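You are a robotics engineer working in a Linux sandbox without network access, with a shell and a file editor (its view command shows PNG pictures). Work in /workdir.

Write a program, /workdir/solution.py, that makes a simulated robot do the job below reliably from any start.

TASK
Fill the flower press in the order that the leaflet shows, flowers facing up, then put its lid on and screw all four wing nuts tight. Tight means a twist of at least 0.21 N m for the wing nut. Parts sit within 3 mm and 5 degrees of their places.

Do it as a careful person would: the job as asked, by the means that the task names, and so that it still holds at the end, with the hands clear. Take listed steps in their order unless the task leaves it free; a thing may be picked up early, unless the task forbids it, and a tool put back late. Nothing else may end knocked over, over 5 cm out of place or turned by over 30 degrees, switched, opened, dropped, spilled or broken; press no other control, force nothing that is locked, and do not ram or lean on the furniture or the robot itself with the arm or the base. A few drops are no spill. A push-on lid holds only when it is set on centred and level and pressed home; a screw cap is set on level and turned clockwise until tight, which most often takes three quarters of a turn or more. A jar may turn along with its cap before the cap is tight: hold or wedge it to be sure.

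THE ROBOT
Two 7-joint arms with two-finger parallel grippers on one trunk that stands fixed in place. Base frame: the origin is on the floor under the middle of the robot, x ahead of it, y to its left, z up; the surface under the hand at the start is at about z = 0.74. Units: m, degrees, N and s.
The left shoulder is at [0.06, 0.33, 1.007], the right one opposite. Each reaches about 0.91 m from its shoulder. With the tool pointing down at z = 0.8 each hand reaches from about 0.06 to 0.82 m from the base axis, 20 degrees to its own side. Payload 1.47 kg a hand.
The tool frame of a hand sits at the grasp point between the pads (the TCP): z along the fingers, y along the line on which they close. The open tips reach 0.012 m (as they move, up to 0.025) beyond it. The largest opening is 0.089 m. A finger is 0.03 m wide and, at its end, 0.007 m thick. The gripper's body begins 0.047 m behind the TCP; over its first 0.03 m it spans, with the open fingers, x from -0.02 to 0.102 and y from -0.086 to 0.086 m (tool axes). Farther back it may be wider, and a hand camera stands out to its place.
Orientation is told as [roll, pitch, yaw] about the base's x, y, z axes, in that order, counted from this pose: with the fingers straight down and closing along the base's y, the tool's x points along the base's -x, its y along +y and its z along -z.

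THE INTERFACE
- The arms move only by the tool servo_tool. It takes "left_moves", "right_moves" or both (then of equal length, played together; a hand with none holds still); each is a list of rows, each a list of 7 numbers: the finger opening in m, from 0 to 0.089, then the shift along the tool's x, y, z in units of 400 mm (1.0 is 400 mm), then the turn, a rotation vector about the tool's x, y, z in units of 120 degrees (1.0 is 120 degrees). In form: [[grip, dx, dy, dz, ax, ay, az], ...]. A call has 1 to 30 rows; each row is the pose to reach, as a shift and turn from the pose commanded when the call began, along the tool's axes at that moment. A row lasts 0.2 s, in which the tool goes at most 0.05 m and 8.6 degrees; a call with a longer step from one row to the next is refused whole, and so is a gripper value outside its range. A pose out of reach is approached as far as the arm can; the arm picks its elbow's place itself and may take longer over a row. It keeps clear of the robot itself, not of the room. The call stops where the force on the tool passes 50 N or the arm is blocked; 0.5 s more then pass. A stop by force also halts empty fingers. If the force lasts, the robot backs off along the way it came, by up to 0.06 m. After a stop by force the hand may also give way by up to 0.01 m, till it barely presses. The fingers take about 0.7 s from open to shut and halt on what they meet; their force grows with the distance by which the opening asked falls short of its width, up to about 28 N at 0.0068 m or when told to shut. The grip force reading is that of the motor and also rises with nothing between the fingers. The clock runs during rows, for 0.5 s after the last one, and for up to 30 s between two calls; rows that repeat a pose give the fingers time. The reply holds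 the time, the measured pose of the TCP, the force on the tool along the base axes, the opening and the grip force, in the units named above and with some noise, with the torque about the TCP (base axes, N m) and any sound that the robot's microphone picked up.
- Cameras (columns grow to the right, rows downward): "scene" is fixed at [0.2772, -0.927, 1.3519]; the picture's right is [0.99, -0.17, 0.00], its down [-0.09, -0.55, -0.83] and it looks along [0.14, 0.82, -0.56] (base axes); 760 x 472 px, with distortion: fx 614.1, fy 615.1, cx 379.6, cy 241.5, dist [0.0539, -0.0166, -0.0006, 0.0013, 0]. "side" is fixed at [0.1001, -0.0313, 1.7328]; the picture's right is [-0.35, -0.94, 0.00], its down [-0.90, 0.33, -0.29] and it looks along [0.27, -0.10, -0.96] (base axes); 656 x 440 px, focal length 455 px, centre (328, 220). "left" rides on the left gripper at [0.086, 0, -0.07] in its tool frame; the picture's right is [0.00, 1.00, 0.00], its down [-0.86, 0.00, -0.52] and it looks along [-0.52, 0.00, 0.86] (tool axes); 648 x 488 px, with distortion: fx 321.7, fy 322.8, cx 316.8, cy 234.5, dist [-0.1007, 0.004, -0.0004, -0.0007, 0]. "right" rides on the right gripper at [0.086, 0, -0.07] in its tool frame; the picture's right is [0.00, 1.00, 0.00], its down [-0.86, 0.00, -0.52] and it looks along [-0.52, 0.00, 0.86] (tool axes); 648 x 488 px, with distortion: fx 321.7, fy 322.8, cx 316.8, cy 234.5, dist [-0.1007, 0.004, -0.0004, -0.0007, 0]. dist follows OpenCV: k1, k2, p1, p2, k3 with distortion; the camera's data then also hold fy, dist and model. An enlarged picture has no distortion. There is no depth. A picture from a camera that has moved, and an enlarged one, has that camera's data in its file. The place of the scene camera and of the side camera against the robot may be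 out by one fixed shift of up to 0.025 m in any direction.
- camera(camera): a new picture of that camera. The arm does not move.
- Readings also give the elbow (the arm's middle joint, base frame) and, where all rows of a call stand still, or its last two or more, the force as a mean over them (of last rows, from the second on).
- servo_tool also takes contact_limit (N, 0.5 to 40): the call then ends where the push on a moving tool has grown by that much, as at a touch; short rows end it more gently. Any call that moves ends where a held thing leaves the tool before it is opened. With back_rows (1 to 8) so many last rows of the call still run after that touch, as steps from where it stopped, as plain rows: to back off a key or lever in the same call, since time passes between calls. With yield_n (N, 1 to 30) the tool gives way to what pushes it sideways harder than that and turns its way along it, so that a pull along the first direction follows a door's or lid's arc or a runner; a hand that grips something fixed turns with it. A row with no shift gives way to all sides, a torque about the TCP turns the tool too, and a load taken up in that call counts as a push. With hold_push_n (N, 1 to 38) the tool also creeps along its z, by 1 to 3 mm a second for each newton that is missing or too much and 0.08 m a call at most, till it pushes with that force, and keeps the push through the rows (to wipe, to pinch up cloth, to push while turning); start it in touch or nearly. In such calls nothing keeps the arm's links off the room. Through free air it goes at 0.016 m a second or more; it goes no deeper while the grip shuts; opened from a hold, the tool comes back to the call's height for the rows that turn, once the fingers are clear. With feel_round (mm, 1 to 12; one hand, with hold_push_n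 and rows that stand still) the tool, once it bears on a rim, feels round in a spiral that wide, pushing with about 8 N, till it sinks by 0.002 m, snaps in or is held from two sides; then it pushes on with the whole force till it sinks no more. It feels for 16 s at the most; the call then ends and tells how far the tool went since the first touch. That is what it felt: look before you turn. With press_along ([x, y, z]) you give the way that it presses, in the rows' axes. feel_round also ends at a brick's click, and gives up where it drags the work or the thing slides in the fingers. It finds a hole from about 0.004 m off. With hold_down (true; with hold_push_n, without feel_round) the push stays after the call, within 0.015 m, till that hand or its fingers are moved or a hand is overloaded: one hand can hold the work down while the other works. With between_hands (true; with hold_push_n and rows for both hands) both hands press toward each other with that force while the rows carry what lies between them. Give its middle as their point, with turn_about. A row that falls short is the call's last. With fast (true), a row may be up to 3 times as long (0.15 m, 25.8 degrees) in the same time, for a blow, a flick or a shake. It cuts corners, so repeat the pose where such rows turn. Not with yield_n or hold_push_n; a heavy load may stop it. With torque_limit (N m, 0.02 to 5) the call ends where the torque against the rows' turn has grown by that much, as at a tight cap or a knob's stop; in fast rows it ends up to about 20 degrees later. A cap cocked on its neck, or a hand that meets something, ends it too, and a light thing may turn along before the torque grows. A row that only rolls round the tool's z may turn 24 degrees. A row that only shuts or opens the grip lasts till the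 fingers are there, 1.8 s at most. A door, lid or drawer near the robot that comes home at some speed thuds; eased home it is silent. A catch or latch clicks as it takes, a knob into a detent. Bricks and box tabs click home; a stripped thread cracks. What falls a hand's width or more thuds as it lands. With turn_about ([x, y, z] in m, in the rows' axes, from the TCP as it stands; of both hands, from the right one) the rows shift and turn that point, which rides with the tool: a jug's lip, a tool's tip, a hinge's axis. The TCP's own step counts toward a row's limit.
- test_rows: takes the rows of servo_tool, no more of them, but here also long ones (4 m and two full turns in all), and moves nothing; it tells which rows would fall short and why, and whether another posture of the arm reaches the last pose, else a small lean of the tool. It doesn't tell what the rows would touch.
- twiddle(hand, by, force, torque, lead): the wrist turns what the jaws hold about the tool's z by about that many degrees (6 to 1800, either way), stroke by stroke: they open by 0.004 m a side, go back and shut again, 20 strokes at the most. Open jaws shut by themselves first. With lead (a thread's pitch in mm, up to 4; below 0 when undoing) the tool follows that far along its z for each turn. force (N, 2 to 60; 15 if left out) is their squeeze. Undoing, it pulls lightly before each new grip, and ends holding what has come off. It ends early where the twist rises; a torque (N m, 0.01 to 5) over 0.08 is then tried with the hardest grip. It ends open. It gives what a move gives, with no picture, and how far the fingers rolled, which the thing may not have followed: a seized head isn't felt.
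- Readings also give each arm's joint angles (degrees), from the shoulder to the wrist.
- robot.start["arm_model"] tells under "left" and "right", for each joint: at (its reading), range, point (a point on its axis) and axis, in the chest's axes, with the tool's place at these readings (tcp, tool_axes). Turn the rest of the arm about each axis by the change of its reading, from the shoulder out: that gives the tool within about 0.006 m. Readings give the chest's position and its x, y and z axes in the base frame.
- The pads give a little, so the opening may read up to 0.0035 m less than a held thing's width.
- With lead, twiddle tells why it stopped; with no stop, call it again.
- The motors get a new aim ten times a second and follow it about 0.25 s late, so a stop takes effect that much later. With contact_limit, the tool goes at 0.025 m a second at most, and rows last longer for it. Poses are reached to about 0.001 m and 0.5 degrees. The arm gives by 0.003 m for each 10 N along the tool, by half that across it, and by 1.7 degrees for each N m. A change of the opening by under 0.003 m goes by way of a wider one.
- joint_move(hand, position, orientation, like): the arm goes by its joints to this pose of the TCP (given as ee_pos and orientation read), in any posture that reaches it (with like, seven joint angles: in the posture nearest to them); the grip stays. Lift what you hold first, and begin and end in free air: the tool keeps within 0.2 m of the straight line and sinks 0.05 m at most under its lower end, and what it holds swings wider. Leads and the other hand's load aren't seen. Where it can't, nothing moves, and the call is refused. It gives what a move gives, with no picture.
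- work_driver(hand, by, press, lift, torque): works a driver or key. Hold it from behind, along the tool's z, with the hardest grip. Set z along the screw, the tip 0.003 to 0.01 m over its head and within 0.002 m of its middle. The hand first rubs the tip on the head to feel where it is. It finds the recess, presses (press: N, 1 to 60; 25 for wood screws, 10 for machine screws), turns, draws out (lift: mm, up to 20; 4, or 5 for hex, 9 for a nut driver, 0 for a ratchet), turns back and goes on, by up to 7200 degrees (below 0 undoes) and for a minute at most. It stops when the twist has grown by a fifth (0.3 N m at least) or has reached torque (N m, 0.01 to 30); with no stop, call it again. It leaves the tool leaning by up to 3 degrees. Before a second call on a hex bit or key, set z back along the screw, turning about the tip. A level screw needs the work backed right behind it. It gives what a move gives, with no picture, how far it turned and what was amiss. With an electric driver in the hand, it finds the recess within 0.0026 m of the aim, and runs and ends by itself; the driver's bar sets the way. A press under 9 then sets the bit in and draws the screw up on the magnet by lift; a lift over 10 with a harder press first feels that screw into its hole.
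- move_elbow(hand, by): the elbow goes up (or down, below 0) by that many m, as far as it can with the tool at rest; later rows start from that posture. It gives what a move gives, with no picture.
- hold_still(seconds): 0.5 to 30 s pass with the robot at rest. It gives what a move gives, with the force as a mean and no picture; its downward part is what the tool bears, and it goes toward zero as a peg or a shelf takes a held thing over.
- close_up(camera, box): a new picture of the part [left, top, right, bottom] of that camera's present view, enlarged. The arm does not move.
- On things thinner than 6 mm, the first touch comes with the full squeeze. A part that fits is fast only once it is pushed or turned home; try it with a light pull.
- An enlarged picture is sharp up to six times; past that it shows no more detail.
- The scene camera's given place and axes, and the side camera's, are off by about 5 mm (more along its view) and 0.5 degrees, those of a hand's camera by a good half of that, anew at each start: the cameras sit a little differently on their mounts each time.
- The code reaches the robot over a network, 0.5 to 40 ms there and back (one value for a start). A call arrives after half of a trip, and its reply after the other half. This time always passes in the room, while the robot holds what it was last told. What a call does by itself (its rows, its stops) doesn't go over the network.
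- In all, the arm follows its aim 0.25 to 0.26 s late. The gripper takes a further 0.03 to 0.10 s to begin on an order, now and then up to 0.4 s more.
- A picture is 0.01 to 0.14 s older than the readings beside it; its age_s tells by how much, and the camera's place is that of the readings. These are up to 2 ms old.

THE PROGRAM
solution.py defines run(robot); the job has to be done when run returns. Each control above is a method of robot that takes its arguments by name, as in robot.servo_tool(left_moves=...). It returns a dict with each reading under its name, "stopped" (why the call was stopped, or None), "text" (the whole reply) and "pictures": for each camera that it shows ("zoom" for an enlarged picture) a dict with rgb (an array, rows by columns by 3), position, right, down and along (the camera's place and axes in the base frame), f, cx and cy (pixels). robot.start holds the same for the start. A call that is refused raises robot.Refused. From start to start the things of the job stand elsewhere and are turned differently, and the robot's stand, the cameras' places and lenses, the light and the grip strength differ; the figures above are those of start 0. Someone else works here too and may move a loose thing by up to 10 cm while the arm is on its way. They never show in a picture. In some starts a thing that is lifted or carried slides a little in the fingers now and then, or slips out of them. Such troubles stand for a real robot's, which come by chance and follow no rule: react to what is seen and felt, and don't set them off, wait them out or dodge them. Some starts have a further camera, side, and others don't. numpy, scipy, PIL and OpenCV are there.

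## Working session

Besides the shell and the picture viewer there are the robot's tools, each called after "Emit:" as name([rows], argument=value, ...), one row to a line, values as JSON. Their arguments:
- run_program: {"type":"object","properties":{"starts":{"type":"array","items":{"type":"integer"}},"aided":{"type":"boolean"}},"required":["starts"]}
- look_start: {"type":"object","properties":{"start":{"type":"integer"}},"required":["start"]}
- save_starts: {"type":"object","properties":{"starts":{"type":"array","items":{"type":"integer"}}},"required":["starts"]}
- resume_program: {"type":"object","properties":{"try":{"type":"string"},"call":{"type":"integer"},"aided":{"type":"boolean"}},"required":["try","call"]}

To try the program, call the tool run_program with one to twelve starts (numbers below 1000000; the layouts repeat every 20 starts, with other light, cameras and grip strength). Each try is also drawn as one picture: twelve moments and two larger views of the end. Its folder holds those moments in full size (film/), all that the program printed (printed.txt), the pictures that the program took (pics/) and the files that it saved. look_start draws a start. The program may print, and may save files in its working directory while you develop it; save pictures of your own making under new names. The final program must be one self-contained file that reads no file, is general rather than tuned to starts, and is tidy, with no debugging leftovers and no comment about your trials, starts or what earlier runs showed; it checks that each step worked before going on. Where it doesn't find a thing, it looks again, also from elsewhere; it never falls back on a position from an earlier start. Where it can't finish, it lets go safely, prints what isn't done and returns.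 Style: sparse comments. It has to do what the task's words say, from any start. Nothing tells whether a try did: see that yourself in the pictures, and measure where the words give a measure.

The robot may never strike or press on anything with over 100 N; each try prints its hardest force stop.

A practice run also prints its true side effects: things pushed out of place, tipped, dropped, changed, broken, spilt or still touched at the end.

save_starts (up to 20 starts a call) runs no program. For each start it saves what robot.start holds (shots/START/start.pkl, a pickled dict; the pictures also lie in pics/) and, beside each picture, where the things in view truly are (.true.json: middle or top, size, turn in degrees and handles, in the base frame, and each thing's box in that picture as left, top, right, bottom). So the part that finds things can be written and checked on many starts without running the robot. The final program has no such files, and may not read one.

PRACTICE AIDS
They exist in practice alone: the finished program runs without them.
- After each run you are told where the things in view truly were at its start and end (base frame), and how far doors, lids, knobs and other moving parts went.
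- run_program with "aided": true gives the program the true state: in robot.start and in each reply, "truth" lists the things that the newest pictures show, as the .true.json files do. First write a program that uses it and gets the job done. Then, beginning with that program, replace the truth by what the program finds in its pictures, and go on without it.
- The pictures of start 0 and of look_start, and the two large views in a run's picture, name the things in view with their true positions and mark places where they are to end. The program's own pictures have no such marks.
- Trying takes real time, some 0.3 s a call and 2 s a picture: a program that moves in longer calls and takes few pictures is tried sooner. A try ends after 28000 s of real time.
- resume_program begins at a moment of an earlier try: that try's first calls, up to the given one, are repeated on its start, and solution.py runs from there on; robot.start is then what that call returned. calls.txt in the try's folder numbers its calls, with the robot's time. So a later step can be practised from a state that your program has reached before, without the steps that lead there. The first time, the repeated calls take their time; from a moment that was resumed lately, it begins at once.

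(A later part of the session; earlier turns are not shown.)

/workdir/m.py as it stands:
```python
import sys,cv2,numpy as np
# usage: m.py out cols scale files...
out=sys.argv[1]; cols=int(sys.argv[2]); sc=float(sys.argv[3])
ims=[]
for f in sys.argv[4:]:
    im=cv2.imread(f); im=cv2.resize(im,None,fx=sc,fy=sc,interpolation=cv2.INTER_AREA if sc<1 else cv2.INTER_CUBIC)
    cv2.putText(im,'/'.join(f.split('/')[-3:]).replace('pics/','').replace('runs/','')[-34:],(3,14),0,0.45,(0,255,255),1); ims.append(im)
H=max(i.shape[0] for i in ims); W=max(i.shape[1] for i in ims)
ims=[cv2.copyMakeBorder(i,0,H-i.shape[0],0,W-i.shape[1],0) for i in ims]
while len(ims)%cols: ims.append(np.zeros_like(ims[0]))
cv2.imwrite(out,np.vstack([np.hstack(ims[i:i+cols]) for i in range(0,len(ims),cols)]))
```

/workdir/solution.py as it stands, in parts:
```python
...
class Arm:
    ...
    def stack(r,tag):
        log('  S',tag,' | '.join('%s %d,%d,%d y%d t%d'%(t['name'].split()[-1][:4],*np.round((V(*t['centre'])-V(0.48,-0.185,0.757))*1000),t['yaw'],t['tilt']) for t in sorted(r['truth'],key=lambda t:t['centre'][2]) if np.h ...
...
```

View /workdir/start0/pics/000_scene.png

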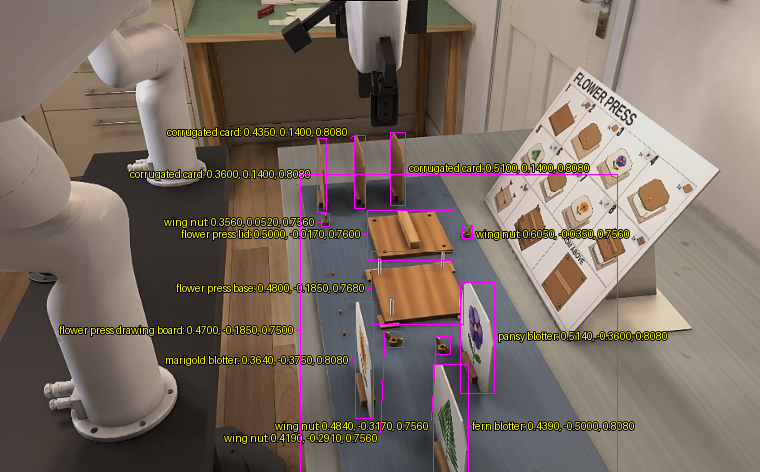

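```bash
cd /workdir && cat > summ2.py <<'E'
import json,pickle,glob,sys,numpy as np
for s in range(20):
    d=pickle.load(open(f'shots/{s}/start.pkl','rb'))
    th={}
    for f in glob.glob(f'shots/{s}/pics/*.true.json'):
        for t in json.load(open(f))['things']:
            th[(t['name'],tuple(t['centre']))]=t
    T=list(th.values()); b=[t for t in T if 'base' in t['name']][0]; c=np.array(b['centre'])
    rel=lambda t:'(%d,%d|%d%s)'%(*np.round((np.array(t['centre'])-c)[:2]*1000),t['yaw'],'' if t['tilt']<3 else ' t%d'%t['tilt'])
    print(s,'side' if 'side' in d['pictures'] else '    ',b['centre'][:2],b['yaw'],'L',np.round(d['left_ee_pos'],2),'R',np.round(d['right_ee_pos'],2),'lid',*[rel(t) for t in T if 'lid' in t['name']],'nuts',*[rel(t) for t in T if 'nut' in t['name']], np.round(d['chest position'],3))
E
python3 summ2.py; python3 m.py v/a.png 3 0.7 shots/0/pics/000_left.png shots/0/pics/000_right.png shots/0/pics/000_side.png shots/14/pics/000_left.png shots/14/pics/000_right.png shots/14/pics/000_scene.png
```

```text
0 side [0.48, -0.185] -90.0 L [0.42 0.2  1.07] R [ 0.41 -0.22  1.08] lid (20,168|-90) nuts (4,-132|111) (125,150|-135) (-124,237|-106) (-61,-106|136) [-0.    -0.     1.007]
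1 side [0.63, -0.085] -90.0 L [0.42 0.3  1.03] R [ 0.38 -0.08  1.09] lid (20,168|-90) nuts (-90,393|-47) (129,177|-175) (101,-66|39) (-115,120|-75) [-0.    -0.     1.007]
2 side [0.53, -0.135] -90.0 L [0.43 0.18 1.07] R [ 0.41 -0.21  1.07] lid (20,168|-90) nuts (-116,232|58) (-184,-116|122) (-178,-194|-77) (122,-151|-81) [-0.     0.     1.007]
3 side [0.58, -0.235] -90.0 L [0.39 0.55 1.08] R [ 0.47 -0.36  0.99] lid (20,168|-90) nuts (61,319|-68) (94,-151|-90) (-96,-77|-54) (103,4|164) [0.    0.    1.007]
4 side [0.58, -0.135] -90.0 L [0.43 0.17 1.07] R [ 0.51 -0.2   0.99] lid (-95,164|82) nuts (119,278|-58) (133,-64|38) (15,159|-87) (-155,-293|157) [ 0.    -0.     1.007]
5 side [0.43, -0.135] -90.0 L [0.45 0.11 0.99] R [ 0.42 -0.19  1.04] lid (-8,167|160) nuts (-181,-15|-48) (-18,-137|135) (103,-189|76) (7,-386|6) [-0.    -0.     1.007]
6 side [0.53, -0.185] -90.0 L [0.44 0.13 1.04] R [ 0.59 -0.3   1.  ] lid (-71,165|20) nuts (70,259|10) (94,25|-77) (-171,-222|164 t11) (27,-279|58) [-0.    -0.     1.007]
7 side [0.48, -0.035] -90.0 L [0.43 0.43 1.06] R [ 0.46 -0.03  1.06] lid (20,168|-90) nuts (93,-32|-81) (-121,188|71) (-87,125|-135) (-174,250|96 t90) [ 0.    -0.     1.007]
8 side [0.48, -0.135] -90.0 L [0.46 0.19 0.99] R [ 0.42 -0.19  1.06] lid (20,168|-90) nuts (-115,125|85) (-182,220|101 t119) (86,-137|-139) (-7,-385|-65) [-0.     0.     1.007]
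9 side [0.43, -0.085] -90.0 L [0.55 0.34 1.  ] R [ 0.39 -0.06  1.08] lid (20,168|-90) nuts (-82,103|-133) (-178,314|-100 t119) (-110,219|158) (-79,-242|-168) [-0.    -0.     1.007]
10 side [0.63, -0.185] -90.0 L [0.45 0.13 1.02] R [ 0.42 -0.2   1.08] lid (60,166|99) nuts (71,-117|-156) (-73,-156|-37) (-182,80|-153) (-65,-101|71) [-0.    -0.     1.007]
11 side [0.63, -0.135] -90.0 L [0.5  0.2  0.99] R [ 0.36 -0.15  1.09] lid (20,168|-90) nuts (-100,87|-41) (-54,-204|-35) (-182,-96|-139) (-153,253|-103) [-0.    -0.     1.007]
12 side [0.53, -0.035] -90.0 L [0.47 0.45 1.07] R [ 0.53 -0.1   0.99] lid (20,168|-90) nuts (-71,-96|-52) (62,275|-115) (-131,-275|-7) (-184,-183|-24) [-0.    -0.     1.007]
13 side [0.58, -0.085] -90.0 L [0.42 0.19 1.05] R [ 0.44 -0.15  1.06] lid (20,168|-90) nuts (125,132|-5) (-94,-23|-145) (-1,-196|151) (-169,-182|-118) [-0.    -0.     1.007]
14 side [0.63, -0.135] -90.0 L [0.42 0.27 1.04] R [ 0.37 -0.13  1.09] lid (-9,173|12) nuts (94,33|-142) (127,85|-38) (-186,-206|129) (-168,227|59) [-0.     0.     1.007]
15 side [0.53, -0.035] -90.0 L [0.37 0.28 1.09] R [ 0.38 -0.11  1.09] lid (20,168|-90) nuts (-16,301|-79) (110,61|178) (134,-164|-13) (5,-257|-144) [-0.     0.     1.007]
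16 side [0.63, -0.135] -90.0 L [0.43 0.23 1.  ] R [ 0.43 -0.18  1.03] lid (20,168|-90) nuts (127,42|-140) (112,-79|46) (77,-219|-116) (-135,126|111) [-0.    -0.     1.007]
17 side [0.48, -0.235] -90.0 L [0.46 0.07 1.04] R [ 0.29 -0.66  1.02] lid (20,168|-90) nuts (-148,353|129) (-87,141|136) (-79,203|99) (-148,-321|-158) [-0.     0.     1.007]
18 side [0.58, -0.185] -90.0 L [0.41 0.21 1.08] R [ 0.36 -0.17  1.09] lid (20,168|-90) nuts (-186,-122|57) (-155,-53|-177) (-133,-281|155) (-133,113|-116) [0.    0.    1.007]
19 side [0.58, -0.135] -90.0 L [0.43 0.16 1.04] R [ 0.44 -0.25  1.06] lid (-100,172|77) nuts (-13,-103|-63) (-157,-195|-137) (113,-144|-88) (-185,-238|136) [0.    0.    1.007]
```

View /workdir/v/a.png

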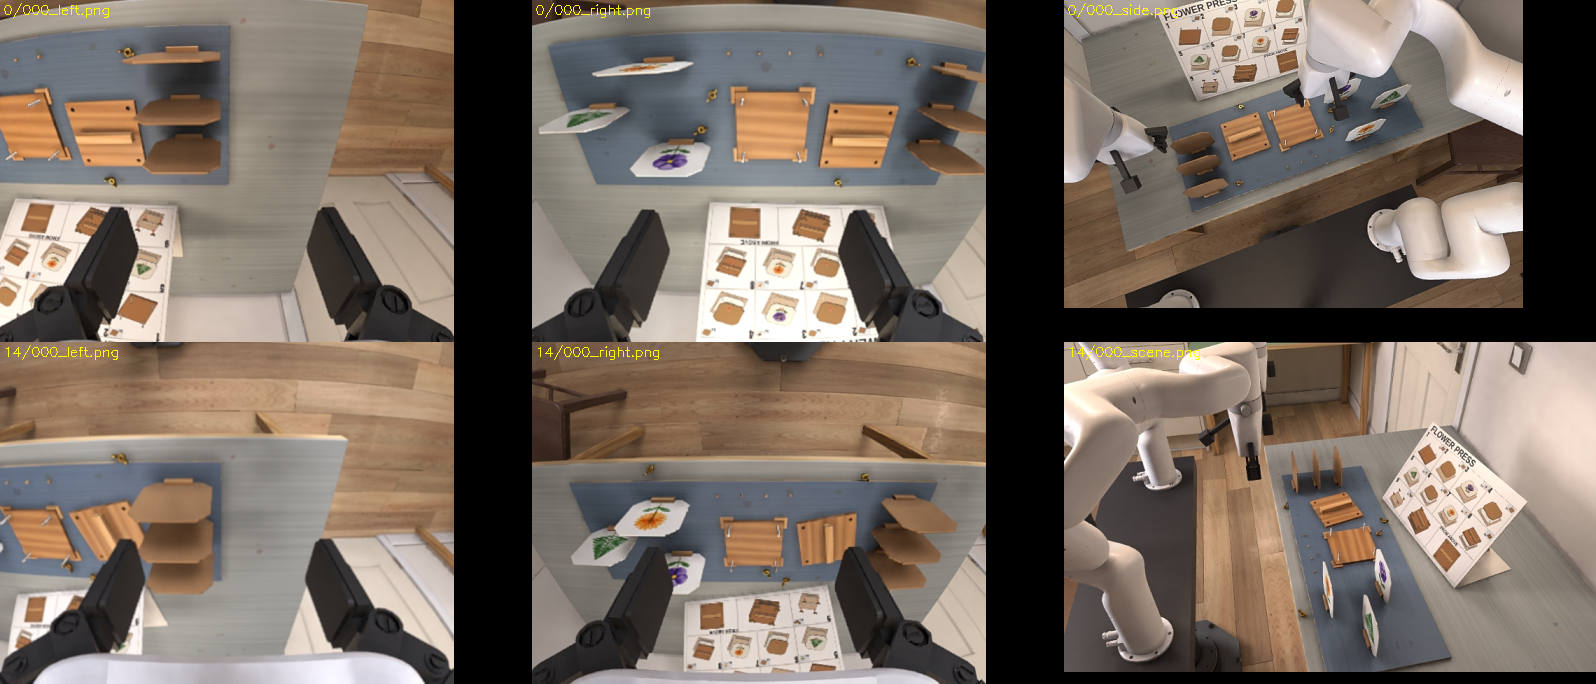

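```bash
cd /workdir && cat > t2.py <<'E'
import pickle,numpy as np
from scipy.spatial.transform import Rotation as Rot
np.set_printoptions(precision=3,suppress=True,linewidth=200)
R0=np.diag([-1.,1,-1])
for s in range(20):
    d=pickle.load(open(f'shots/{s}/start.pkl','rb'))
    o=[]
    for n in ('left','right'):
        p=d['pictures'][n]; R=Rot.from_euler('xyz',d[n+'_orientation'],degrees=True).as_matrix()@R0
        o+=[R.T@(np.array(p['position'])-d[n+'_ee_pos']),R.T@p['along'],p['rgb'].shape[:2],round(p['f']),round(p['cx']),round(p['cy']),np.array(p.get('dist',[0]))[:1]]
    print(s,*o[:7],'|',*o[7:9],o[10], np.array(d['pictures']['scene']['position']),d['pictures']['scene']['rgb'].shape[:2],round(d['pictures']['scene']['f']))
print(d.keys(), p.keys())
E
python3 t2.py
```

```text
0 [ 0.086  0.    -0.069] [-0.517  0.002  0.856] (488, 648) 322 317 234 [-0.101] | [ 0.087  0.001 -0.071] [-0.518  0.001  0.856] 322 [ 0.277 -0.927  1.352] (472, 760) 614
1 [ 0.086  0.    -0.07 ] [-0.516 -0.002  0.856] (488, 648) 322 317 234 [-0.101] | [ 0.087  0.    -0.071] [-0.516 -0.001  0.856] 322 [ 0.281 -0.689  1.469] (472, 760) 525
2 [ 0.086 -0.001 -0.069] [-0.517  0.     0.856] (488, 648) 322 317 234 [-0.101] | [ 0.086 -0.    -0.07 ] [-0.517  0.     0.856] 322 [0.084 0.237 1.612] (472, 760) 468
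3 [ 0.086 -0.    -0.07 ] [-0.517 -0.001  0.856] (488, 648) 322 317 234 [-0.101] | [ 0.086  0.    -0.07 ] [-0.517 -0.001  0.856] 322 [ 0.973 -1.02   1.759] (472, 760) 575
4 [ 0.087 -0.    -0.07 ] [-0.517  0.002  0.856] (488, 648) 322 317 234 [-0.101] | [ 0.086 -0.001 -0.07 ] [-0.518  0.001  0.855] 322 [0.516 0.704 1.788] (472, 760) 632
5 [ 0.086 -0.    -0.07 ] [-0.516 -0.     0.856] (488, 648) 322 317 234 [-0.101] | [ 0.086  0.    -0.071] [-0.517 -0.001  0.856] 322 [ 0.744 -0.464  1.639] (472, 760) 444
6 [ 0.086 -0.001 -0.069] [-0.516 -0.001  0.856] (488, 648) 322 317 234 [-0.101] | [ 0.085 -0.    -0.07 ] [-0.517 -0.002  0.856] 322 [ 0.499 -0.93   1.369] (472, 760) 577
7 [ 0.086 -0.001 -0.07 ] [-0.516  0.     0.856] (488, 648) 322 317 234 [-0.101] | [ 0.086 -0.    -0.071] [-0.516  0.     0.856] 322 [ 0.177 -0.627  1.462] (472, 760) 632
8 [ 0.086 -0.    -0.069] [-0.517 -0.     0.856] (488, 648) 322 317 234 [-0.101] | [ 0.086 -0.    -0.071] [-0.517  0.     0.856] 322 [ 0.919 -0.815  1.793] (472, 760) 605
9 [ 0.086 -0.001 -0.07 ] [-0.519 -0.     0.855] (488, 648) 322 317 234 [-0.101] | [ 0.086  0.    -0.071] [-0.519 -0.001  0.855] 322 [0.1   0.61  1.456] (472, 760) 622
10 [ 0.086  0.    -0.07 ] [-0.517 -0.001  0.856] (488, 648) 322 317 234 [-0.101] | [ 0.086  0.    -0.07 ] [-0.517 -0.     0.856] 322 [ 0.411 -0.715  1.575] (472, 760) 463
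11 [ 0.086  0.    -0.07 ] [-0.517  0.002  0.856] (488, 648) 322 317 234 [-0.101] | [ 0.086 -0.    -0.071] [-0.516  0.002  0.856] 322 [ 0.363 -0.684  1.585] (472, 760) 511
12 [ 0.086  0.001 -0.07 ] [-0.517 -0.     0.856] (488, 648) 322 317 234 [-0.101] | [ 0.087 -0.    -0.071] [-0.518  0.     0.856] 322 [ 0.864 -0.261  1.639] (472, 760) 523
13 [ 0.086 -0.001 -0.069] [-0.517  0.001  0.856] (488, 648) 322 317 234 [-0.101] | [ 0.086  0.001 -0.07 ] [-0.517  0.001  0.856] 322 [0.608 0.939 1.592] (472, 760) 632
14 [ 0.086 -0.001 -0.07 ] [-0.517  0.001  0.856] (488, 648) 322 317 234 [-0.101] | [ 0.086 -0.    -0.07 ] [-0.517  0.001  0.856] 322 [ 0.367 -1.028  1.687] (472, 760) 632
15 [ 0.086 -0.    -0.07 ] [-0.518 -0.001  0.856] (488, 648) 322 317 234 [-0.101] | [ 0.086  0.    -0.07 ] [-0.517  0.     0.856] 322 [ 0.905 -0.223  1.621] (472, 760) 473
16 [ 0.086  0.    -0.07 ] [-0.518  0.001  0.856] (488, 648) 322 317 234 [-0.101] | [ 0.086  0.001 -0.071] [-0.518  0.001  0.856] 322 [0.439 0.64  1.407] (472, 760) 632
17 [ 0.086  0.    -0.069] [-0.517  0.002  0.856] (488, 648) 322 317 234 [-0.101] | [ 0.087  0.    -0.07 ] [-0.517  0.001  0.856] 322 [ 0.599 -0.979  1.96 ] (472, 760) 632
18 [ 0.086  0.    -0.07 ] [-0.516 -0.     0.856] (488, 648) 322 317 234 [-0.101] | [ 0.087  0.    -0.071] [-0.516 -0.001  0.856] 322 [ 0.295 -0.803  1.454] (472, 760) 492
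19 [ 0.087  0.    -0.07 ] [-0.517  0.002  0.856] (488, 648) 322 317 234 [-0.101] | [ 0.086 -0.001 -0.071] [-0.517  0.002  0.856] 322 [ 0.808 -0.772  1.364] (472, 760) 528
dict_keys(['stopped', 'text', 'time', 'left_ee_pos', 'left_orientation', 'left_ft_force', 'left_moment', 'left_width', 'left_gripper_force', 'left_joint angles', 'left_elbow', 'right_ee_pos', 'right_orientation', 'right_ft_force', 'right_moment', 'right_width', 'right_gripper_force', 'right_joint angles', 'right_elbow', 'chest position', 'chest axes', 'pictures', 'arm_model']) dict_keys(['position', 'right', 'down', 'along', 'f', 'cx', 'cy', 'fy', 'dist', 'model', 'age_s', 'rgb'])
```

```bash
cd /workdir && ls runs/006_start0 runs/006_start0/pics | head -60; cat runs/006_start0/log.txt | cut -c1-230 | head -48; sed -n 1,12p runs/006_start0/calls.txt | cut -c1-200; cat runs/006_start0/pics/*left.json | head -5 | cut -c1-600
```

```text
runs/006_start0:
b0a.pkl
b0a.png
b0c.pkl
b0c.png
b0d.pkl
b0d.png
b1a.pkl
b1a.png
b1c.pkl
b1c.png
b1d.pkl
b1d.png
b2a.pkl
b2a.png
b2c.pkl
b2c.png
b2d.pkl
b2d.png
c0a.pkl
c0a.png
c0c.pkl
c0c.png
c0d.pkl
c0d.png
c1a.pkl
c1a.png
c1c.pkl
c1c.png
c1d.pkl
c1d.png
c2a.pkl
c2a.png
c2c.pkl
c2c.png
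c2d.pkl
c2d.png
calls.txt
film
film.png
log.txt
pics
printed.txt
solution.py

runs/006_start0/pics:
000_left.json
000_left.png
000_right.json
000_right.png
000_scene.json
000_scene.png
000_side.json
000_side.png
017_zoom.json
017_zoom.png
020_zoom.json
020_zoom.png
023_zoom.json
023_zoom.png
   text: ["left joints allow a turn about the tool's z of: [20.0, -360.0]"]
jump left t 3.5 p [0.5099 0.2457 0.9515] err [-0.1 -0.1  0.3] rerr 0.3 w 0.0195 f [-0.2  0.4 -0.3] m [-0.01  0.    0.03] q [ -30   22   11  120   67   94 -142]
   text: ["right joints allow a turn about the tool's z of: [350.0, -50.0]"]
 right t 6.3 p [ 0.4596 -0.255   0.9999] err [-0.4  0.  -0.1] rerr 0.1 w 0.0886 f [-1.   0.1  1.2] m [0.01 0.   0.03] q [  37  -14  -24  125   -6   68 -164]
   text: ["left joints allow a turn about the tool's z of: [20.0, -330.0]"]
pre left t 7.6 p [0.5102 0.2467 0.8115] err [0.2 0.9 0.3] rerr 0.5 w 0.0195 f [ 0.6 -0.3  0.7] m [0.01 0.01 0.02] q [ -29   42   10  114   64   86 -155]
   text: ["left joints allow a turn about the tool's z of: [20.0, -330.0]"]
in left t 9.2 p [0.5099 0.2108 0.8108] err [-0.1  0.  -0.4] rerr 0.3 w 0.0195 f [ 0.3  0.  -0.2] m [ 0.   -0.01  0.01] q [ -26   41   12  117   68   82 -155]
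   text: ["left joints allow a turn about the tool's z of: [20.0, -330.0]"]
shut left t 10.3 p [0.5099 0.2109 0.8107] err [-0.1  0.1 -0.4] rerr 0.1 w 0.0027 f [-0.1 -0.4 -0.1] m [-0.03 -0.03  0.04] q [ -26   41   12  117   68   82 -155]
   text: ["left joints allow a turn about the tool's z of: [20.0, -330.0]"]
   text: ["left joints allow a turn about the tool's z of: [30.0, -310.0]"]
   text: ["left joints allow a turn about the tool's z of: [150.0, -200.0]"]
over left t 15.6 p [ 0.4841 -0.1251  0.9562] err [1.4 0.9 0. ] rerr 0.2 w 0.0027 f [0.  0.8 0.6] m [-0.04 -0.01  0.04] q [  6  23  30 111  76  48 -29]
   text: ["left joints allow a turn about the tool's z of: [130.0, -210.0]"]
   text: ["left joints allow a turn about the tool's z of: [130.0, -220.0]"]
   text: ["left joints allow a turn about the tool's z of: [130.0, -220.0]"]
down left t 19.6 p [ 0.4823 -0.1259  0.8161] err [-0.4  0.1 -0.1] rerr 0.3 w 0.0027 f [0.  0.1 0. ] m [-0.01 -0.01 -0.02] q [  8  41  29 108  82  42 -47]
   T corrugated card [0.48, -0.19, 0.787] -90.0 24 [0.761, 0.813]
   text: ["left joints allow a turn about the tool's z of: [250.0, -200.0]"]
low left t 22.5 p [ 0.4804 -0.1173  0.787 ] err [ 0.4  0.  -0.8] rerr 0.1 w 0.0183 f [ 1.1 -0.6  0.7] m [-0.04  0.01 -0.02] q [ 20  36  24 112  74  22 -31]
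   T corrugated card [0.48, -0.187, 0.762] -90.0 4 [0.757, 0.767]
   text: ["left joints allow a turn about the tool's z of: [250.0, -210.0]"]
out left t 24.1 p [ 0.4802 -0.1075  0.7871] err [ 0.1 -0.2 -0.6] rerr 0.1 w 0.0183 f [-1.  -0.8 -0.3] m [0.01 0.   0.  ] q [ 19  35  24 113  75  22 -32]
   text: ["left joints allow a turn about the tool's z of: [250.0, -200.0]"]
   T corrugated card [0.48, -0.187, 0.758] -90.0 0 [0.757, 0.76]
   text: ["left joints allow a turn about the tool's z of: [170.0, -170.0]"]
   text: ["right joints allow a turn about the tool's z of: [350.0, -10.0]"]
jump right t 30.7 p [ 0.5142 -0.4648  0.9568] err [-0.3 -0.5  0.2] rerr 0.2 w 0.0195 f [ 0.2  0.2 -0.1] m [-0.01 -0.01  0.02] q [ -53   33   17   92   42  102 -134]
   text: ["left joints allow a turn about the tool's z of: [170.0, -180.0]"]
 left t 35.2 p [ 0.4603 -0.1151  1.0002] err [ 0.3 -0.1  0.2] rerr 0.2 w 0.0888 f [ 0.3 -0.9  0.1] m [ 0.   -0.01 -0.02] q [  50   25   -3   78    1   77 -133]
   text: ["right joints allow a turn about the tool's z of: [330.0, -90.0]"]
pre right t 36.5 p [ 0.5161 -0.4628  0.8186] err [1.6 1.5 2. ] rerr 0.3 w 0.0195 f [ 0.4 -0.9  0.4] m [-0.02  0.    0.03] q [ -51   47   15   92   38   91 -143]
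   text: ["right joints allow a turn about the tool's z of: [330.0, -90.0]"]
in right t 38.0 p [ 0.514  -0.4286  0.8168] err [-0.5  0.7  0.2] rerr 0.3 w 0.0195 f [-0.6  0.5 -0.3] m [ 0.03  0.   -0.03] q [ -50   44   17   99   40   87 -144]
   text: ["right joints allow a turn about the tool's z of: [330.0, -90.0]"]
shut right t 39.1 p [ 0.5142 -0.4287  0.8168] err [-0.2  0.5  0.2] rerr 0.3 w 0.0019 f [1.3 0.5 0.4] m [-0.04 -0.03 -0.05] q [ -50   44   17   99   40   87 -144]
   text: ["right joints allow a turn about the tool's z of: [330.0, -90.0]"]
   text: ["right joints allow a turn about the tool's z of: [320.0, -40.0]"]
   text: ["right joints allow a turn about the tool's z of: [220.0, -140.0]"]
over right t 44.5 p [ 0.4895 -0.2435  0.9581] err [ 0.7 -1.3  0.3] rerr 0.1 w 0.0019 f [ 0.1  0.2 -1.4] m [0.   0.02 0.02] q [-30  24  18 105  43  98 -37]
   text: ["right joints allow a turn about the tool's z of: [230.0, -200.0]"]
   text: ["right joints allow a turn about the tool's z of: [230.0, -190.0]"]
   text: ["right joints allow a turn about the tool's z of: [230.0, -190.0]"]
down right t 48.4 p [ 0.4894 -0.242   0.8176] err [ 0.6  0.2 -0.2] rerr 0.2 w 0.0019 f [-0.4 -0.6  0.4] m [-0.02 -0.01  0.01] q [-27  40  16 106  40  85 -47]
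   T pansy blotter [0.481, -0.18, 0.789] -90.0 25 [0.763, 0.815]
   text: ["right joints allow a turn about the tool's z of: [230.0, -200.0]"]
low right t 51.4 p [ 0.4798 -0.2543  0.7878] err [-0.2 -1.4  0. ] rerr 0.2 w 0.0179 f [ 0.6 -0.5  1.9] m [0.03 0.02 0.03] q [-24  20  16 133  54  51 -52]
1 1.4 s servo_tool
2 3.5 s joint_move
3 4.8 s servo_tool
4 6.3 s joint_move
5 7.6 s servo_tool
6 9.2 s servo_tool
7 10.3 s servo_tool
8 11.6 s servo_tool
9 12.7 s servo_tool
10 15.6 s servo_tool
11 16.7 s servo_tool
12 18.2 s servo_tool
{"position": [0.3299, 0.203, 1.1426], "right": [-0.0025, 1.0, 0.0005], "down": [0.8558, 0.0019, 0.5174], "along": [0.5174, 0.0017, -0.8558], "f": 321.7, "cx": 316.8, "cy": 234.5, "fy": 322.8, "dist": [-0.1007, 0.004, -0.0004, -0.0007, 0], "model": "radial", "age_s": 0.024}
```

```bash
cd /workdir && df -h . | tail -1; ls runs/003_start0/*.png runs/007_start0/*.png | tr '\n' ' '; python3 m.py v/a.png 3 0.8 runs/003_start0/x_gripz.png runs/007_start0/nut0.png runs/006_start0/c0a.png runs/006_start0/c0d.png runs/006_start0/c1d.png runs/007_start0/lid1.png
```

```text
/dev/vda        252G  1.7G   80G   3% /
runs/003_start0/film.png runs/003_start0/x_card.png runs/003_start0/x_cardz.png runs/003_start0/x_closed.png runs/003_start0/x_grip.png runs/003_start0/x_gripside.png runs/003_start0/x_gripz.png runs/003_start0/x_gripz20.png runs/003_start0/x_lid.png runs/003_start0/x_lid0.png runs/003_start0/x_mar.png runs/003_start0/x_marz.png runs/007_start0/film.png runs/007_start0/lid0.png runs/007_start0/lid1.png runs/007_start0/lid2.png runs/007_start0/lid3.png runs/007_start0/nut0.png runs/007_start0/nut1.png runs/007_start0/nut2.png runs/007_start0/nut3.png 
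```

View /workdir/v/a.png

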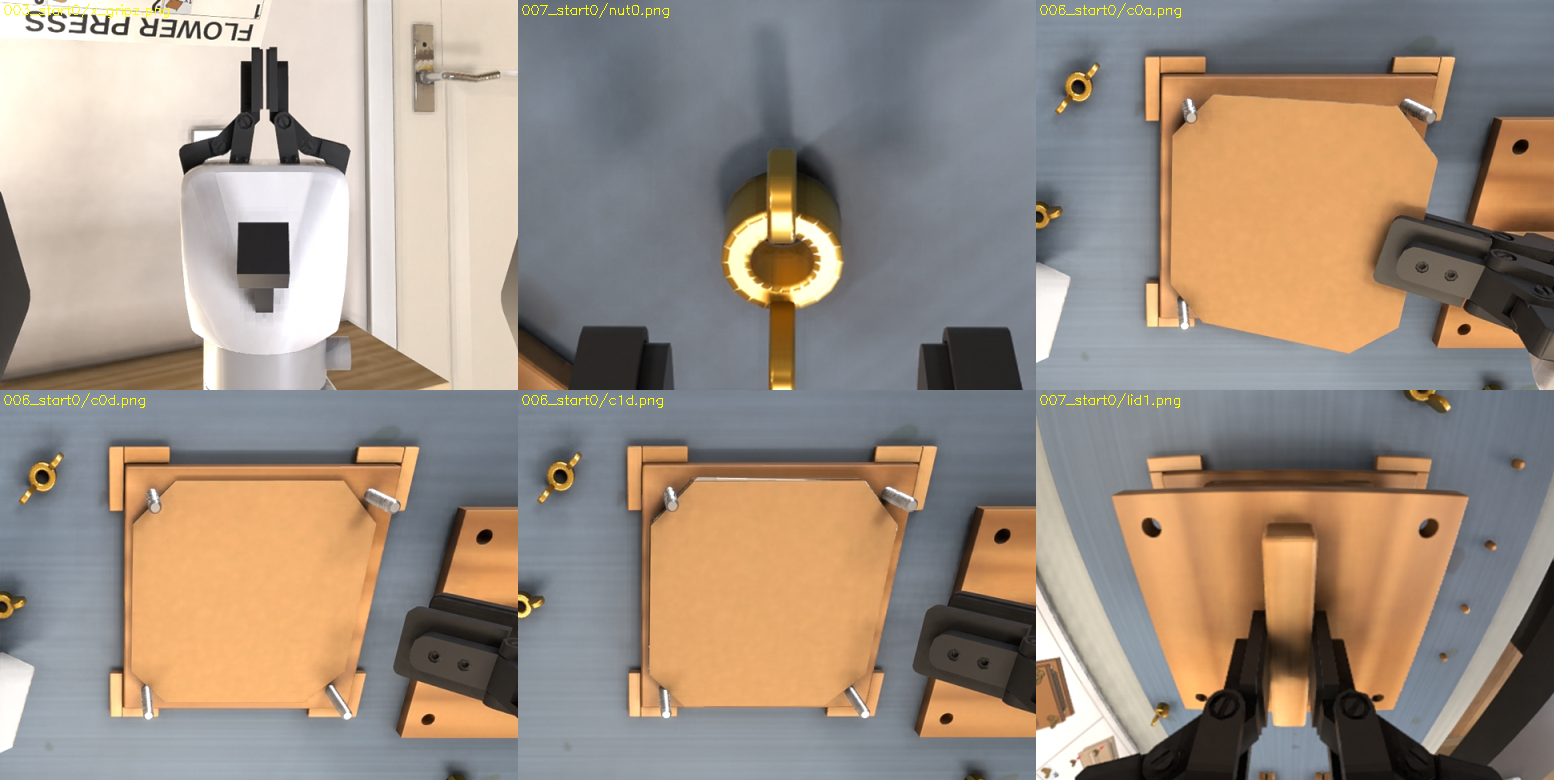

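```bash
cd /workdir && mkdir -p src && cat > src/a_core.py <<'E'
"""Fill a flower press as its leaflet shows, put its lid on and tighten the four wing nuts."""
import itertools

import cv2
import numpy as np
from scipy import ndimage
from scipy.optimize import least_squares, minimize
from scipy.spatial.transform import Rotation

X, Y, Z = np.eye(3)
DOWN = np.diag([-1.0, 1.0, -1.0])

# The robot
OPEN = 0.089
TIP = 0.023
WRIST = 0.247
REACH = 0.695
LENS = np.array([0.086, 0.0, -0.07])
SIGHT = np.array([-0.342, 0.0, 0.940])

# The kit
TABLE = 0.74
BOARD = 0.008
PLATE, PLATE_HALF = 0.009, 0.066
BOLT_AT, BOLT_HEIGHT = 0.054, 0.031
SHEET_HALF, CHAMFER = 0.06, 0.02
CARD, BLOTTER = 0.003, 0.002


class Trouble(Exception):
    """A step did not work."""


def vec(*values):
    return np.array(values, float)


def unit(v):
    return v / np.linalg.norm(v)


def rot(axis, degrees):
    return Rotation.from_rotvec(np.radians(degrees) * unit(axis)).as_matrix()


def turn_of(R):
    return np.degrees(Rotation.from_matrix(R).as_rotvec())


def heading(v):
    return np.degrees(np.arctan2(v[1], v[0]))


def wrap(angle, period=360):
    return (angle + period / 2) % period - period / 2


def swing(a, b):
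    """The least rotation that takes direction a to direction b."""
    axis = np.cross(a, b)
    if np.linalg.norm(axis) < 1e-9:
        return np.eye(3)
    return rot(axis, np.degrees(np.arctan2(np.linalg.norm(axis), a @ b)))


def down(yaw):
    return rot(Z, yaw) @ DOWN


class Pose:
    def __init__(self, p=(0, 0, 0), R=np.eye(3)):
        self.p, self.R = np.array(p, float), np.array(R, float)

    def __matmul__(self, other):
        if isinstance(other, Pose):
            return Pose(self @ other.p, self.R @ other.R)
        return other @ self.R.T + self.p

    def __add__(self, shift):
        return Pose(self.p + shift, self.R)

    def inverse(self):
        return Pose(-self.R.T @ self.p, self.R.T)

    def slid(self, x, y, degrees=0.0, z=0.0):
        """The pose after a shift along its own axes and a turn about its own z."""
        return self @ Pose((x, y, z), rot(Z, degrees))

    @property
    def yaw(self):
        return heading(self.R[:, 0])


class View:
    """A picture with the pose of its camera."""

    def __init__(self, picture, correction=Pose()):
        self.rgb = cv2.GaussianBlur(picture["rgb"].astype(np.float32), (0, 0), 0.7)
        axes = np.array([picture["right"], picture["down"], picture["along"]]).T
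        self.given = Pose(picture["position"], Rotation.from_matrix(axes).as_matrix())
        self.camera = self.given @ correction
        self.focal = vec(picture["f"], picture.get("fy") or picture["f"])
        self.centre = vec(picture["cx"], picture["cy"])
        self.dist = picture.get("dist") or [0.0] * 5

    def project(self, points, camera=None):
        local = (camera or self.camera).inverse() @ points
        x, y = np.moveaxis(local[..., :2] / np.maximum(local[..., 2:], 1e-3), -1, 0)
        k1, k2, p1, p2, k3 = self.dist
        r2 = np.minimum(x * x + y * y, 2.5)
        k = 1 + r2 * (k1 + r2 * (k2 + r2 * k3))
        bent = [x * k + 2 * p1 * x * y + p2 * (r2 + 2 * x * x), y * k + p1 * (r2 + 2 * y * y) + 2 * p2 * x * y]
        return np.stack(bent, -1) * self.focal + self.centre

    def sample(self, pixels):
        """Colours at these pixels, NaN outside the picture."""
        return cv2.remap(self.rgb, pixels.astype(np.float32), None, cv2.INTER_LINEAR, borderValue=(np.nan,) * 3)

    def flat(self, plane, half, step):
        """The picture redrawn on a plane (rows along its x, columns along its y), with the points drawn."""
        a, b = (np.arange(-h, h + step / 2, step) for h in half)
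        points = plane @ np.stack(np.meshgrid(a, b, [0.0], indexing="ij"), -1)[:, :, 0]
        return self.sample(self.project(points)), points


class Arm:
    def __init__(self, robot, name):
        self.robot, self.name = robot, name
        self.side = 1 if name == "left" else -1
        self.shoulder = np.array(robot.start["chest position"]) + vec(0.06, 0.33 * self.side, 0)
        self.correction = Pose()
        self.read(robot.start)
        self.aim, self.opening = self.pose, OPEN

    def read(self, reply):
        R = Rotation.from_euler("xyz", reply[self.name + "_orientation"], degrees=True).as_matrix()
        self.pose = Pose(reply[self.name + "_ee_pos"], R @ DOWN)
        self.width = reply[self.name + "_width"]
        self.force = np.array(reply[self.name + "_ft_force"])
        self.moment = np.array(reply[self.name + "_moment"])
        self.stopped = reply["stopped"]

    def stretch(self, pose):
        return np.linalg.norm(pose @ (-WRIST * Z) - self.shoulder)

    def twist(self, pose):
        """The yaw of a tool pose, on the branch that the last joint can hold."""
        yaw = heading((swing(pose.R[:, 2], -Z) @ pose.R @ DOWN)[:, 0])
        middle = heading(pose @ (-WRIST * Z) - self.shoulder) + 180 * self.side
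        return middle + wrap(yaw - middle)

    def play(self, steps, **limits):
        """Run through (pose, opening) steps; False if a call was stopped."""
        while steps:
            back, rows = self.aim.inverse(), []
            for pose, opening in steps[:30]:
                step = back @ pose
                if np.linalg.norm(turn_of(step.R)) > 150:
                    break
                rows.append([float(v) for v in (opening, *step.p / 0.4, *turn_of(step.R) / 120)])
            (self.aim, self.opening), steps = steps[len(rows) - 1], steps[len(rows):]
            self.read(self.robot.servo_tool(**{self.name + "_moves": rows}, **limits))
            error = self.aim.inverse() @ self.pose
            if self.stopped or np.linalg.norm(error.p) > 0.006 or np.linalg.norm(turn_of(error.R)) > 3:
                self.aim = self.pose
                return False
            # Rows count from the commanded pose, which is only known through the measured one.
            self.aim = self.aim @ Pose(0.15 * error.p, rot(turn_of(error.R) + 1e-9, 0.3 * np.linalg.norm(turn_of(error.R))))
        return True

    def line(self, start, goal, step):
        def between(k):
            z = unit(start.R[:, 2] * (1 - k) + goal.R[:, 2] * k)
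            return Pose(start.p + (goal.p - start.p) * k, swing(-Z, z) @ down(yaws[0] + (yaws[1] - yaws[0]) * k))

        yaws = self.twist(start), self.twist(goal)
        count = max(1, int(np.ceil(np.linalg.norm(goal.p - start.p) / step)))
        while True:
            poses = [between(k) for k in np.linspace(0, 1, count + 1)]
            largest = max(np.linalg.norm(turn_of(a.R.T @ b.R)) for a, b in zip(poses, poses[1:]))
            if largest < 8.4:
                return poses[1:]
            count = max(count + 1, int(count * largest / 8.4))

    def attempt(self, *goals, opening=None, step=0.048, rest=0, **limits):
        opening = self.opening if opening is None else opening
        poses = [self.aim]
        for goal in goals:
            poses += self.line(poses[-1], goal, step)
        return self.play([(pose, opening) for pose in poses[1:] + poses[-1:] * rest], **limits)

    def move(self, *goals, **options):
        if not self.attempt(*goals, **options):
            raise Trouble(f"the {self.name} arm did not get through: {self.stopped or 'out of reach'}")

    def settle(self, goal, within=0.0007, tries=4, **options):
        """Go to a pose and aim anew until the hand is measured to be there."""
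        self.move(goal, rest=1, **options)
        for _ in range(tries):
            miss = self.pose.p - goal.p
            if np.linalg.norm(miss) < within:
                break
            again = Pose(self.aim.p - 0.7 * miss, goal.R)
            self.move(again + 0.0015 * Z, again, rest=1)

    def grip(self, opening):
        self.play([(self.aim, opening)])
        return self.width

    def travel(self, goal, height, **options):
        """Go to a pose by a way that keeps the TCP at this height or above."""
        legs = [p + (height - p.p[2]) * Z for p in (self.aim, goal) if p.p[2] < height - 0.005]
        self.move(*legs, goal, **options)

    def viewpoint(self, target, eye, yaw=None):
        """The tool pose that has the camera at eye, or as near as the arm reaches, looking at target."""
        while True:
            turned = heading(eye - self.shoulder) + 180 if yaw is None else yaw
            R = swing(down(turned) @ SIGHT, unit(target - eye)) @ down(turned)
            pose = Pose(eye - R @ LENS, R)
            if self.stretch(pose) < REACH:
                return pose
            eye = eye + 0.01 * unit((self.shoulder - eye) * vec(1, 1, 0))

    def picture(self, target=None, radius=None):
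        if target is None:
            reply = self.robot.camera(camera=self.name)
            self.lens = View(reply["pictures"][self.name])
            self.lens.camera = self.pose.inverse() @ self.lens.camera
            return View(reply["pictures"][self.name], self.correction)
        local = self.pose.inverse() @ target
        size = vec(*self.lens.rgb.shape[1::-1])
        half = np.minimum(self.lens.focal[0] * radius / np.linalg.norm(local - LENS) * vec(4 / 3, 1), size / 2 - 2)
        middle = np.clip(self.lens.project(local), half + 1, size - half - 1)
        box = [int(v) for v in (*(middle - half), *(middle + half))]
        return View(self.robot.close_up(camera=self.name, box=box)["pictures"]["zoom"], self.correction)

    def look(self, target, eye, radius=None, yaw=None, height=0.93):
        self.travel(self.viewpoint(target, eye, yaw), height, opening=OPEN, rest=2)
        return self.picture(target if radius else None, radius)

    def park(self):
        place = self.shoulder + vec(0.34, 0.18 * self.side, 0.06)
        self.travel(Pose(place, down(150 * self.side)), 0.98)
E
cat > dev/hooks.py <<'E'


# ---- dev hooks
import pickle, time
np.set_printoptions(precision=4, suppress=True, linewidth=220)
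LOG = open('log.txt', 'w')
def log(*a): print(*a, file=LOG, flush=True)
class Spy:
    def __init__(s, robot):
        s.r = robot; s.start = robot.start; s.Refused = robot.Refused; s.n = 0; s.tag = ''; s.meta = []; s.last = robot.start
        s.truth = robot.start.get('truth', [])
    def __getattr__(s, name):
        f = getattr(s.r, name)
        def call(**kw):
            try: r = f(**kw)
            except s.Refused as e:
                log('REFUSED', name, str(e)[:200]); raise
            s.n += 1; s.last = r
            ex = [l for l in r['text'].split('\n') if not l.startswith(('time', 'left_', 'right_', 'chest', 'left joints', 'right joints', 'stopped')) and 'times;' not in l]
            if r.get('stopped') or ex: log('  #%d t%.0f' % (s.n, r.get('time', 0)), (r.get('stopped') or '')[:60], str(ex)[:250] if ex else '')
            if r.get('pictures'):
                s.truth = r.get('truth', [])
                for k, p in r['pictures'].items():
                    s.meta.append(dict(n=s.n, tag=s.tag, key=k, cam=kw.get('camera'), pic={a: b for a, b in p.items() if a != 'rgb'}, reply={a: b for a, b in r.items() if a not in ('pictures', 'text')}))
                pickle.dump(s.meta, open('meta.pkl', 'wb'))
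            return r
        return call
    def q(s, n): return np.round(s.last[n + '_joint angles']).astype(int)
def things(truth, word): return [t for t in truth if word in t['name']]
E
cat > dev/d1.py <<'E'
def run(robot):
    t0=time.time(); S=Spy(robot); L,R=Arm(S,'left'),Arm(S,'right')
    T={}
    def keep():
        for t in S.truth: T[(t['name'],tuple(t['centre']))]=t
    def shot(tag,A,*a,**k):
        S.tag=tag
        try: A.look(*a,**k)
        except Trouble as e: log('TROUBLE',tag,e)
        keep(); log(tag,A.name,'t',S.last['time'],A.pose.p,S.q(A.name),'str %.3f'%A.stretch(A.pose))
    keep()
    L.travel(Pose((0.42,0.25,1.12),down(20)),1.0); R.travel(Pose((0.42,-0.15,1.12),down(-10)),1.0,rest=2)
    S.tag='survey'; L.picture(); keep(); R.picture(); keep()
    C=vec(*things(T.values(),'base')[0]['centre']); C[2]=0.757
    L.park()
    for A in (R,L):
        s=A.side; az=heading(C-A.shoulder)
        if A is R:
            shot('leaf',A,C+vec(0.29,0,0.12),C+vec(-0.08,0,0.36),yaw=az+s*30)
        shot('sheets',A,C+vec(-0.04,0.325 if s>0 else -0.23,0.05),C+vec(-0.22,0.29 if s>0 else -0.21,0.36),0.17,yaw=az+s*30)
        shot('cal',A,C,C+vec(-0.17,s*0.03,0.27),0.1,yaw=az+s*30)
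        shot('cal',A,C,C+vec(-0.02,s*0.12,0.29),0.1,yaw=az+s*110)
        shot('cal',A,C,C+vec(0.0,0,0.26),0.1,yaw=az+s*190)
        shot('cal',A,C,C+vec(-0.03,-s*0.08,0.34),0.1,yaw=az+s*260)
        shot('over',A,C+vec(-0.03,s*0.25,0),C+vec(-0.05,s*0.25,0.40))
        if A is L:
            p=vec(*things(T.values(),'lid')[0]['centre']); p[2]=0.757
            shot('lid',A,p,p+0.27*Z,0.11)
        for t in list(things(T.values(),'nut')):
            p=vec(*t['centre'])
            if (p[1]>0)==(s>0):
                shot('nut',A,p,p+0.26*Z,0.04)
                if t['tilt']>5:
                    shot('nutside',A,p,p+vec(-0.12,0.0,0.13),0.03,yaw=heading(p-A.shoulder)+s*170)
                    shot('nutside',A,p,p+vec(-0.05,s*0.13,0.13),0.03,yaw=s*90)
        A.park()
    log('real',time.time()-t0)
E
cat src/a_core.py dev/hooks.py dev/d1.py > solution.py; python3 -c "import solution"
```

```text
(no output)
```

Emit:
run_program(starts=[1,7,8], aided=true)

```text
start 1: the program crashed; ended at 3 s after 3 calls; force stops 0; side effects: none; picture: runs/011_start1/film.png
truly, at the start (base frame, m): corrugated card middle [0.51, 0.24, 0.808], turned -90.0 degrees; pansy blotter middle [0.664, -0.26, 0.808], turned -90.0 degrees; corrugated card middle [0.585, 0.24, 0.808], turned -90.0 degrees; fern blotter middle [0.589, -0.4, 0.808], turned -90.0 degrees; corrugated card middle [0.66, 0.24, 0.808], turned -90.0 degrees; marigold blotter middle [0.514, -0.275, 0.808], turned -90.0 degrees; flower press lid middle [0.65, 0.083, 0.76], turned -90.0 degrees; wing nut middle [0.54, 0.308, 0.756], turned -47.0 degrees; wing nut middle [0.759, 0.092, 0.756], turned -175.0 degrees; wing nut middle [0.731, -0.151, 0.756], turned 39.0 degrees; wing nut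 middle [0.515, 0.035, 0.756], turned -75.0 degrees; flower press base middle [0.63, -0.085, 0.768], turned -90.0 degrees; flower press drawing board middle [0.62, -0.085, 0.75], turned -90.0 degrees
truly, at the end (base frame, m): corrugated card middle [0.51, 0.24, 0.808], turned -90.0 degrees; pansy blotter middle [0.664, -0.26, 0.808], turned -90.0 degrees; corrugated card middle [0.585, 0.24, 0.808], turned -90.0 degrees; fern blotter middle [0.589, -0.4, 0.808], turned -90.0 degrees; corrugated card middle [0.66, 0.24, 0.808], turned -90.0 degrees; marigold blotter middle [0.514, -0.275, 0.808], turned -90.0 degrees; flower press lid middle [0.65, 0.083, 0.76], turned -90.0 degrees; wing nut middle [0.54, 0.308, 0.756], turned -47.0 degrees; wing nut middle [0.759, 0.092, 0.756], turned -175.0 degrees; wing nut middle [0.731, -0.151, 0.756], turned 39.0 degrees; wing nut middle [0.515, 0.035, 0.756], turned -75.0 degrees; flower press base middle [0.63, -0.085, 0.768], turned -90.0 degrees; flower press drawing board middle [0.62, -0.085, 0.75], turned -90.0 degrees
Traceback (most recent call last):
  File "solution.py", line 286, in run
    S.tag='survey'; L.picture(); keep(); R.picture(); keep()
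                    ~~~~~~~~~^^
  File "solution.py", line 228, in picture
    self.lens = View(reply["pictures"][self.name])
                ~~~~^^^^^^^^^^^^^^^^^^^^^^^^^^^^^^
  File "solution.py", line 104, in __init__
    self.dist = picture.get("dist") or [0.0] * 5
                ^^^^^^^^^^^^^^^^^^^^^^^^^^^^^^^^
ValueError: The truth value of an array with more than one element is ambiguous. Use a.any() or a.all()

start 7: the program crashed; ended at 11 s after 5 calls; force stops 0; side effects: none; picture: runs/011_start7/film.png
truly, at the start (base frame, m): corrugated card middle [0.36, 0.29, 0.808], turned -90.0 degrees; pansy blotter middle [0.514, -0.21, 0.808], turned -90.0 degrees; corrugated card middle [0.435, 0.29, 0.808], turned -90.0 degrees; fern blotter middle [0.439, -0.35, 0.808], turned -90.0 degrees; corrugated card middle [0.51, 0.29, 0.808], turned -90.0 degrees; marigold blotter middle [0.364, -0.225, 0.808], turned -90.0 degrees; flower press lid middle [0.5, 0.133, 0.76], turned -90.0 degrees; wing nut middle [0.573, -0.067, 0.756], turned -81.0 degrees; wing nut middle [0.359, 0.153, 0.756], turned 71.0 degrees; wing nut middle [0.393, 0.09, 0.756], turned -135.0 degrees; wing nut middle [0.306, 0.215, 0.746], turned 96.0 degrees; flower press base middle [0.48, -0.035, 0.768], turned -90.0 degrees; flower press drawing board middle [0.47, -0.035, 0.75], turned -90.0 degrees; flower press leaflet middle [0.787, -0.02, 0.873], turned -84.0 degrees
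truly, at the end (base frame, m): corrugated card middle [0.36, 0.29, 0.808], turned -90.0 degrees; pansy blotter middle [0.514, -0.21, 0.808], turned -90.0 degrees; corrugated card middle [0.435, 0.29, 0.808], turned -90.0 degrees; fern blotter middle [0.439, -0.35, 0.808], turned -90.0 degrees; corrugated card middle [0.51, 0.29, 0.808], turned -90.0 degrees; marigold blotter middle [0.364, -0.225, 0.808], turned -90.0 degrees; flower press lid middle [0.5, 0.133, 0.76], turned -90.0 degrees; wing nut middle [0.573, -0.067, 0.756], turned -81.0 degrees; wing nut middle [0.359, 0.153, 0.756], turned 71.0 degrees; wing nut middle [0.393, 0.09, 0.756], turned -135.0 degrees; wing nut middle [0.306, 0.215, 0.746], turned 96.0 degrees; flower press base middle [0.48, -0.035, 0.768], turned -90.0 degrees; flower press drawing board middle [0.47, -0.035, 0.75], turned -90.0 degrees
Traceback (most recent call last):
  File "solution.py", line 286, in run
    S.tag='survey'; L.picture(); keep(); R.picture(); keep()
                    ~~~~~~~~~^^
  File "solution.py", line 228, in picture
    self.lens = View(reply["pictures"][self.name])
                ~~~~^^^^^^^^^^^^^^^^^^^^^^^^^^^^^^
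  File "solution.py", line 104, in __init__
    self.dist = picture.get("dist") or [0.0] * 5
                ^^^^^^^^^^^^^^^^^^^^^^^^^^^^^^^^
ValueError: The truth value of an array with more than one element is ambiguous. Use a.any() or a.all()

start 8: the program crashed; ended at 3 s after 3 calls; force stops 0; side effects: none; picture: runs/011_start8/film.png
truly, at the start (base frame, m): corrugated card middle [0.36, 0.19, 0.808], turned -90.0 degrees; pansy blotter middle [0.514, -0.31, 0.808], turned -90.0 degrees; corrugated card middle [0.435, 0.19, 0.808], turned -90.0 degrees; fern blotter middle [0.439, -0.45, 0.808], turned -90.0 degrees; corrugated card middle [0.51, 0.19, 0.808], turned -90.0 degrees; marigold blotter middle [0.364, -0.325, 0.808], turned -90.0 degrees; flower press lid middle [0.5, 0.033, 0.76], turned -90.0 degrees; wing nut middle [0.365, -0.01, 0.756], turned 85.0 degrees; wing nut middle [0.298, 0.085, 0.745], turned 101.0 degrees; wing nut middle [0.566, -0.272, 0.756], turned -139.0 degrees; wing nut middle [0.473, -0.52, 0.756], turned -65.0 degrees; flower press base middle [0.48, -0.135, 0.768], turned -90.0 degrees; flower press drawing board middle [0.47, -0.135, 0.75], turned -90.0 degrees; flower press leaflet middle [0.77, -0.085, 0.873], turned -95.0 degrees
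truly, at the end (base frame, m): corrugated card middle [0.36, 0.19, 0.808], turned -90.0 degrees; pansy blotter middle [0.514, -0.31, 0.808], turned -90.0 degrees; corrugated card middle [0.435, 0.19, 0.808], turned -90.0 degrees; fern blotter middle [0.439, -0.45, 0.808], turned -90.0 degrees; corrugated card middle [0.51, 0.19, 0.808], turned -90.0 degrees; marigold blotter middle [0.364, -0.325, 0.808], turned -90.0 degrees; flower press lid middle [0.5, 0.033, 0.76], turned -90.0 degrees; wing nut middle [0.365, -0.01, 0.756], turned 85.0 degrees; wing nut middle [0.298, 0.085, 0.745], turned 101.0 degrees; wing nut middle [0.566, -0.272, 0.756], turned -139.0 degrees; wing nut middle [0.473, -0.52, 0.756], turned -65.0 degrees; flower press base middle [0.48, -0.135, 0.768], turned -90.0 degrees; flower press drawing board middle [0.47, -0.135, 0.75], turned -90.0 degrees
Traceback (most recent call last):
  File "solution.py", line 286, in run
    S.tag='survey'; L.picture(); keep(); R.picture(); keep()
                    ~~~~~~~~~^^
  File "solution.py", line 228, in picture
    self.lens = View(reply["pictures"][self.name])
                ~~~~^^^^^^^^^^^^^^^^^^^^^^^^^^^^^^
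  File "solution.py", line 104, in __init__
    self.dist = picture.get("dist") or [0.0] * 5
                ^^^^^^^^^^^^^^^^^^^^^^^^^^^^^^^^
ValueError: The truth value of an array with more than one element is ambiguous. Use a.any() or a.all()
```

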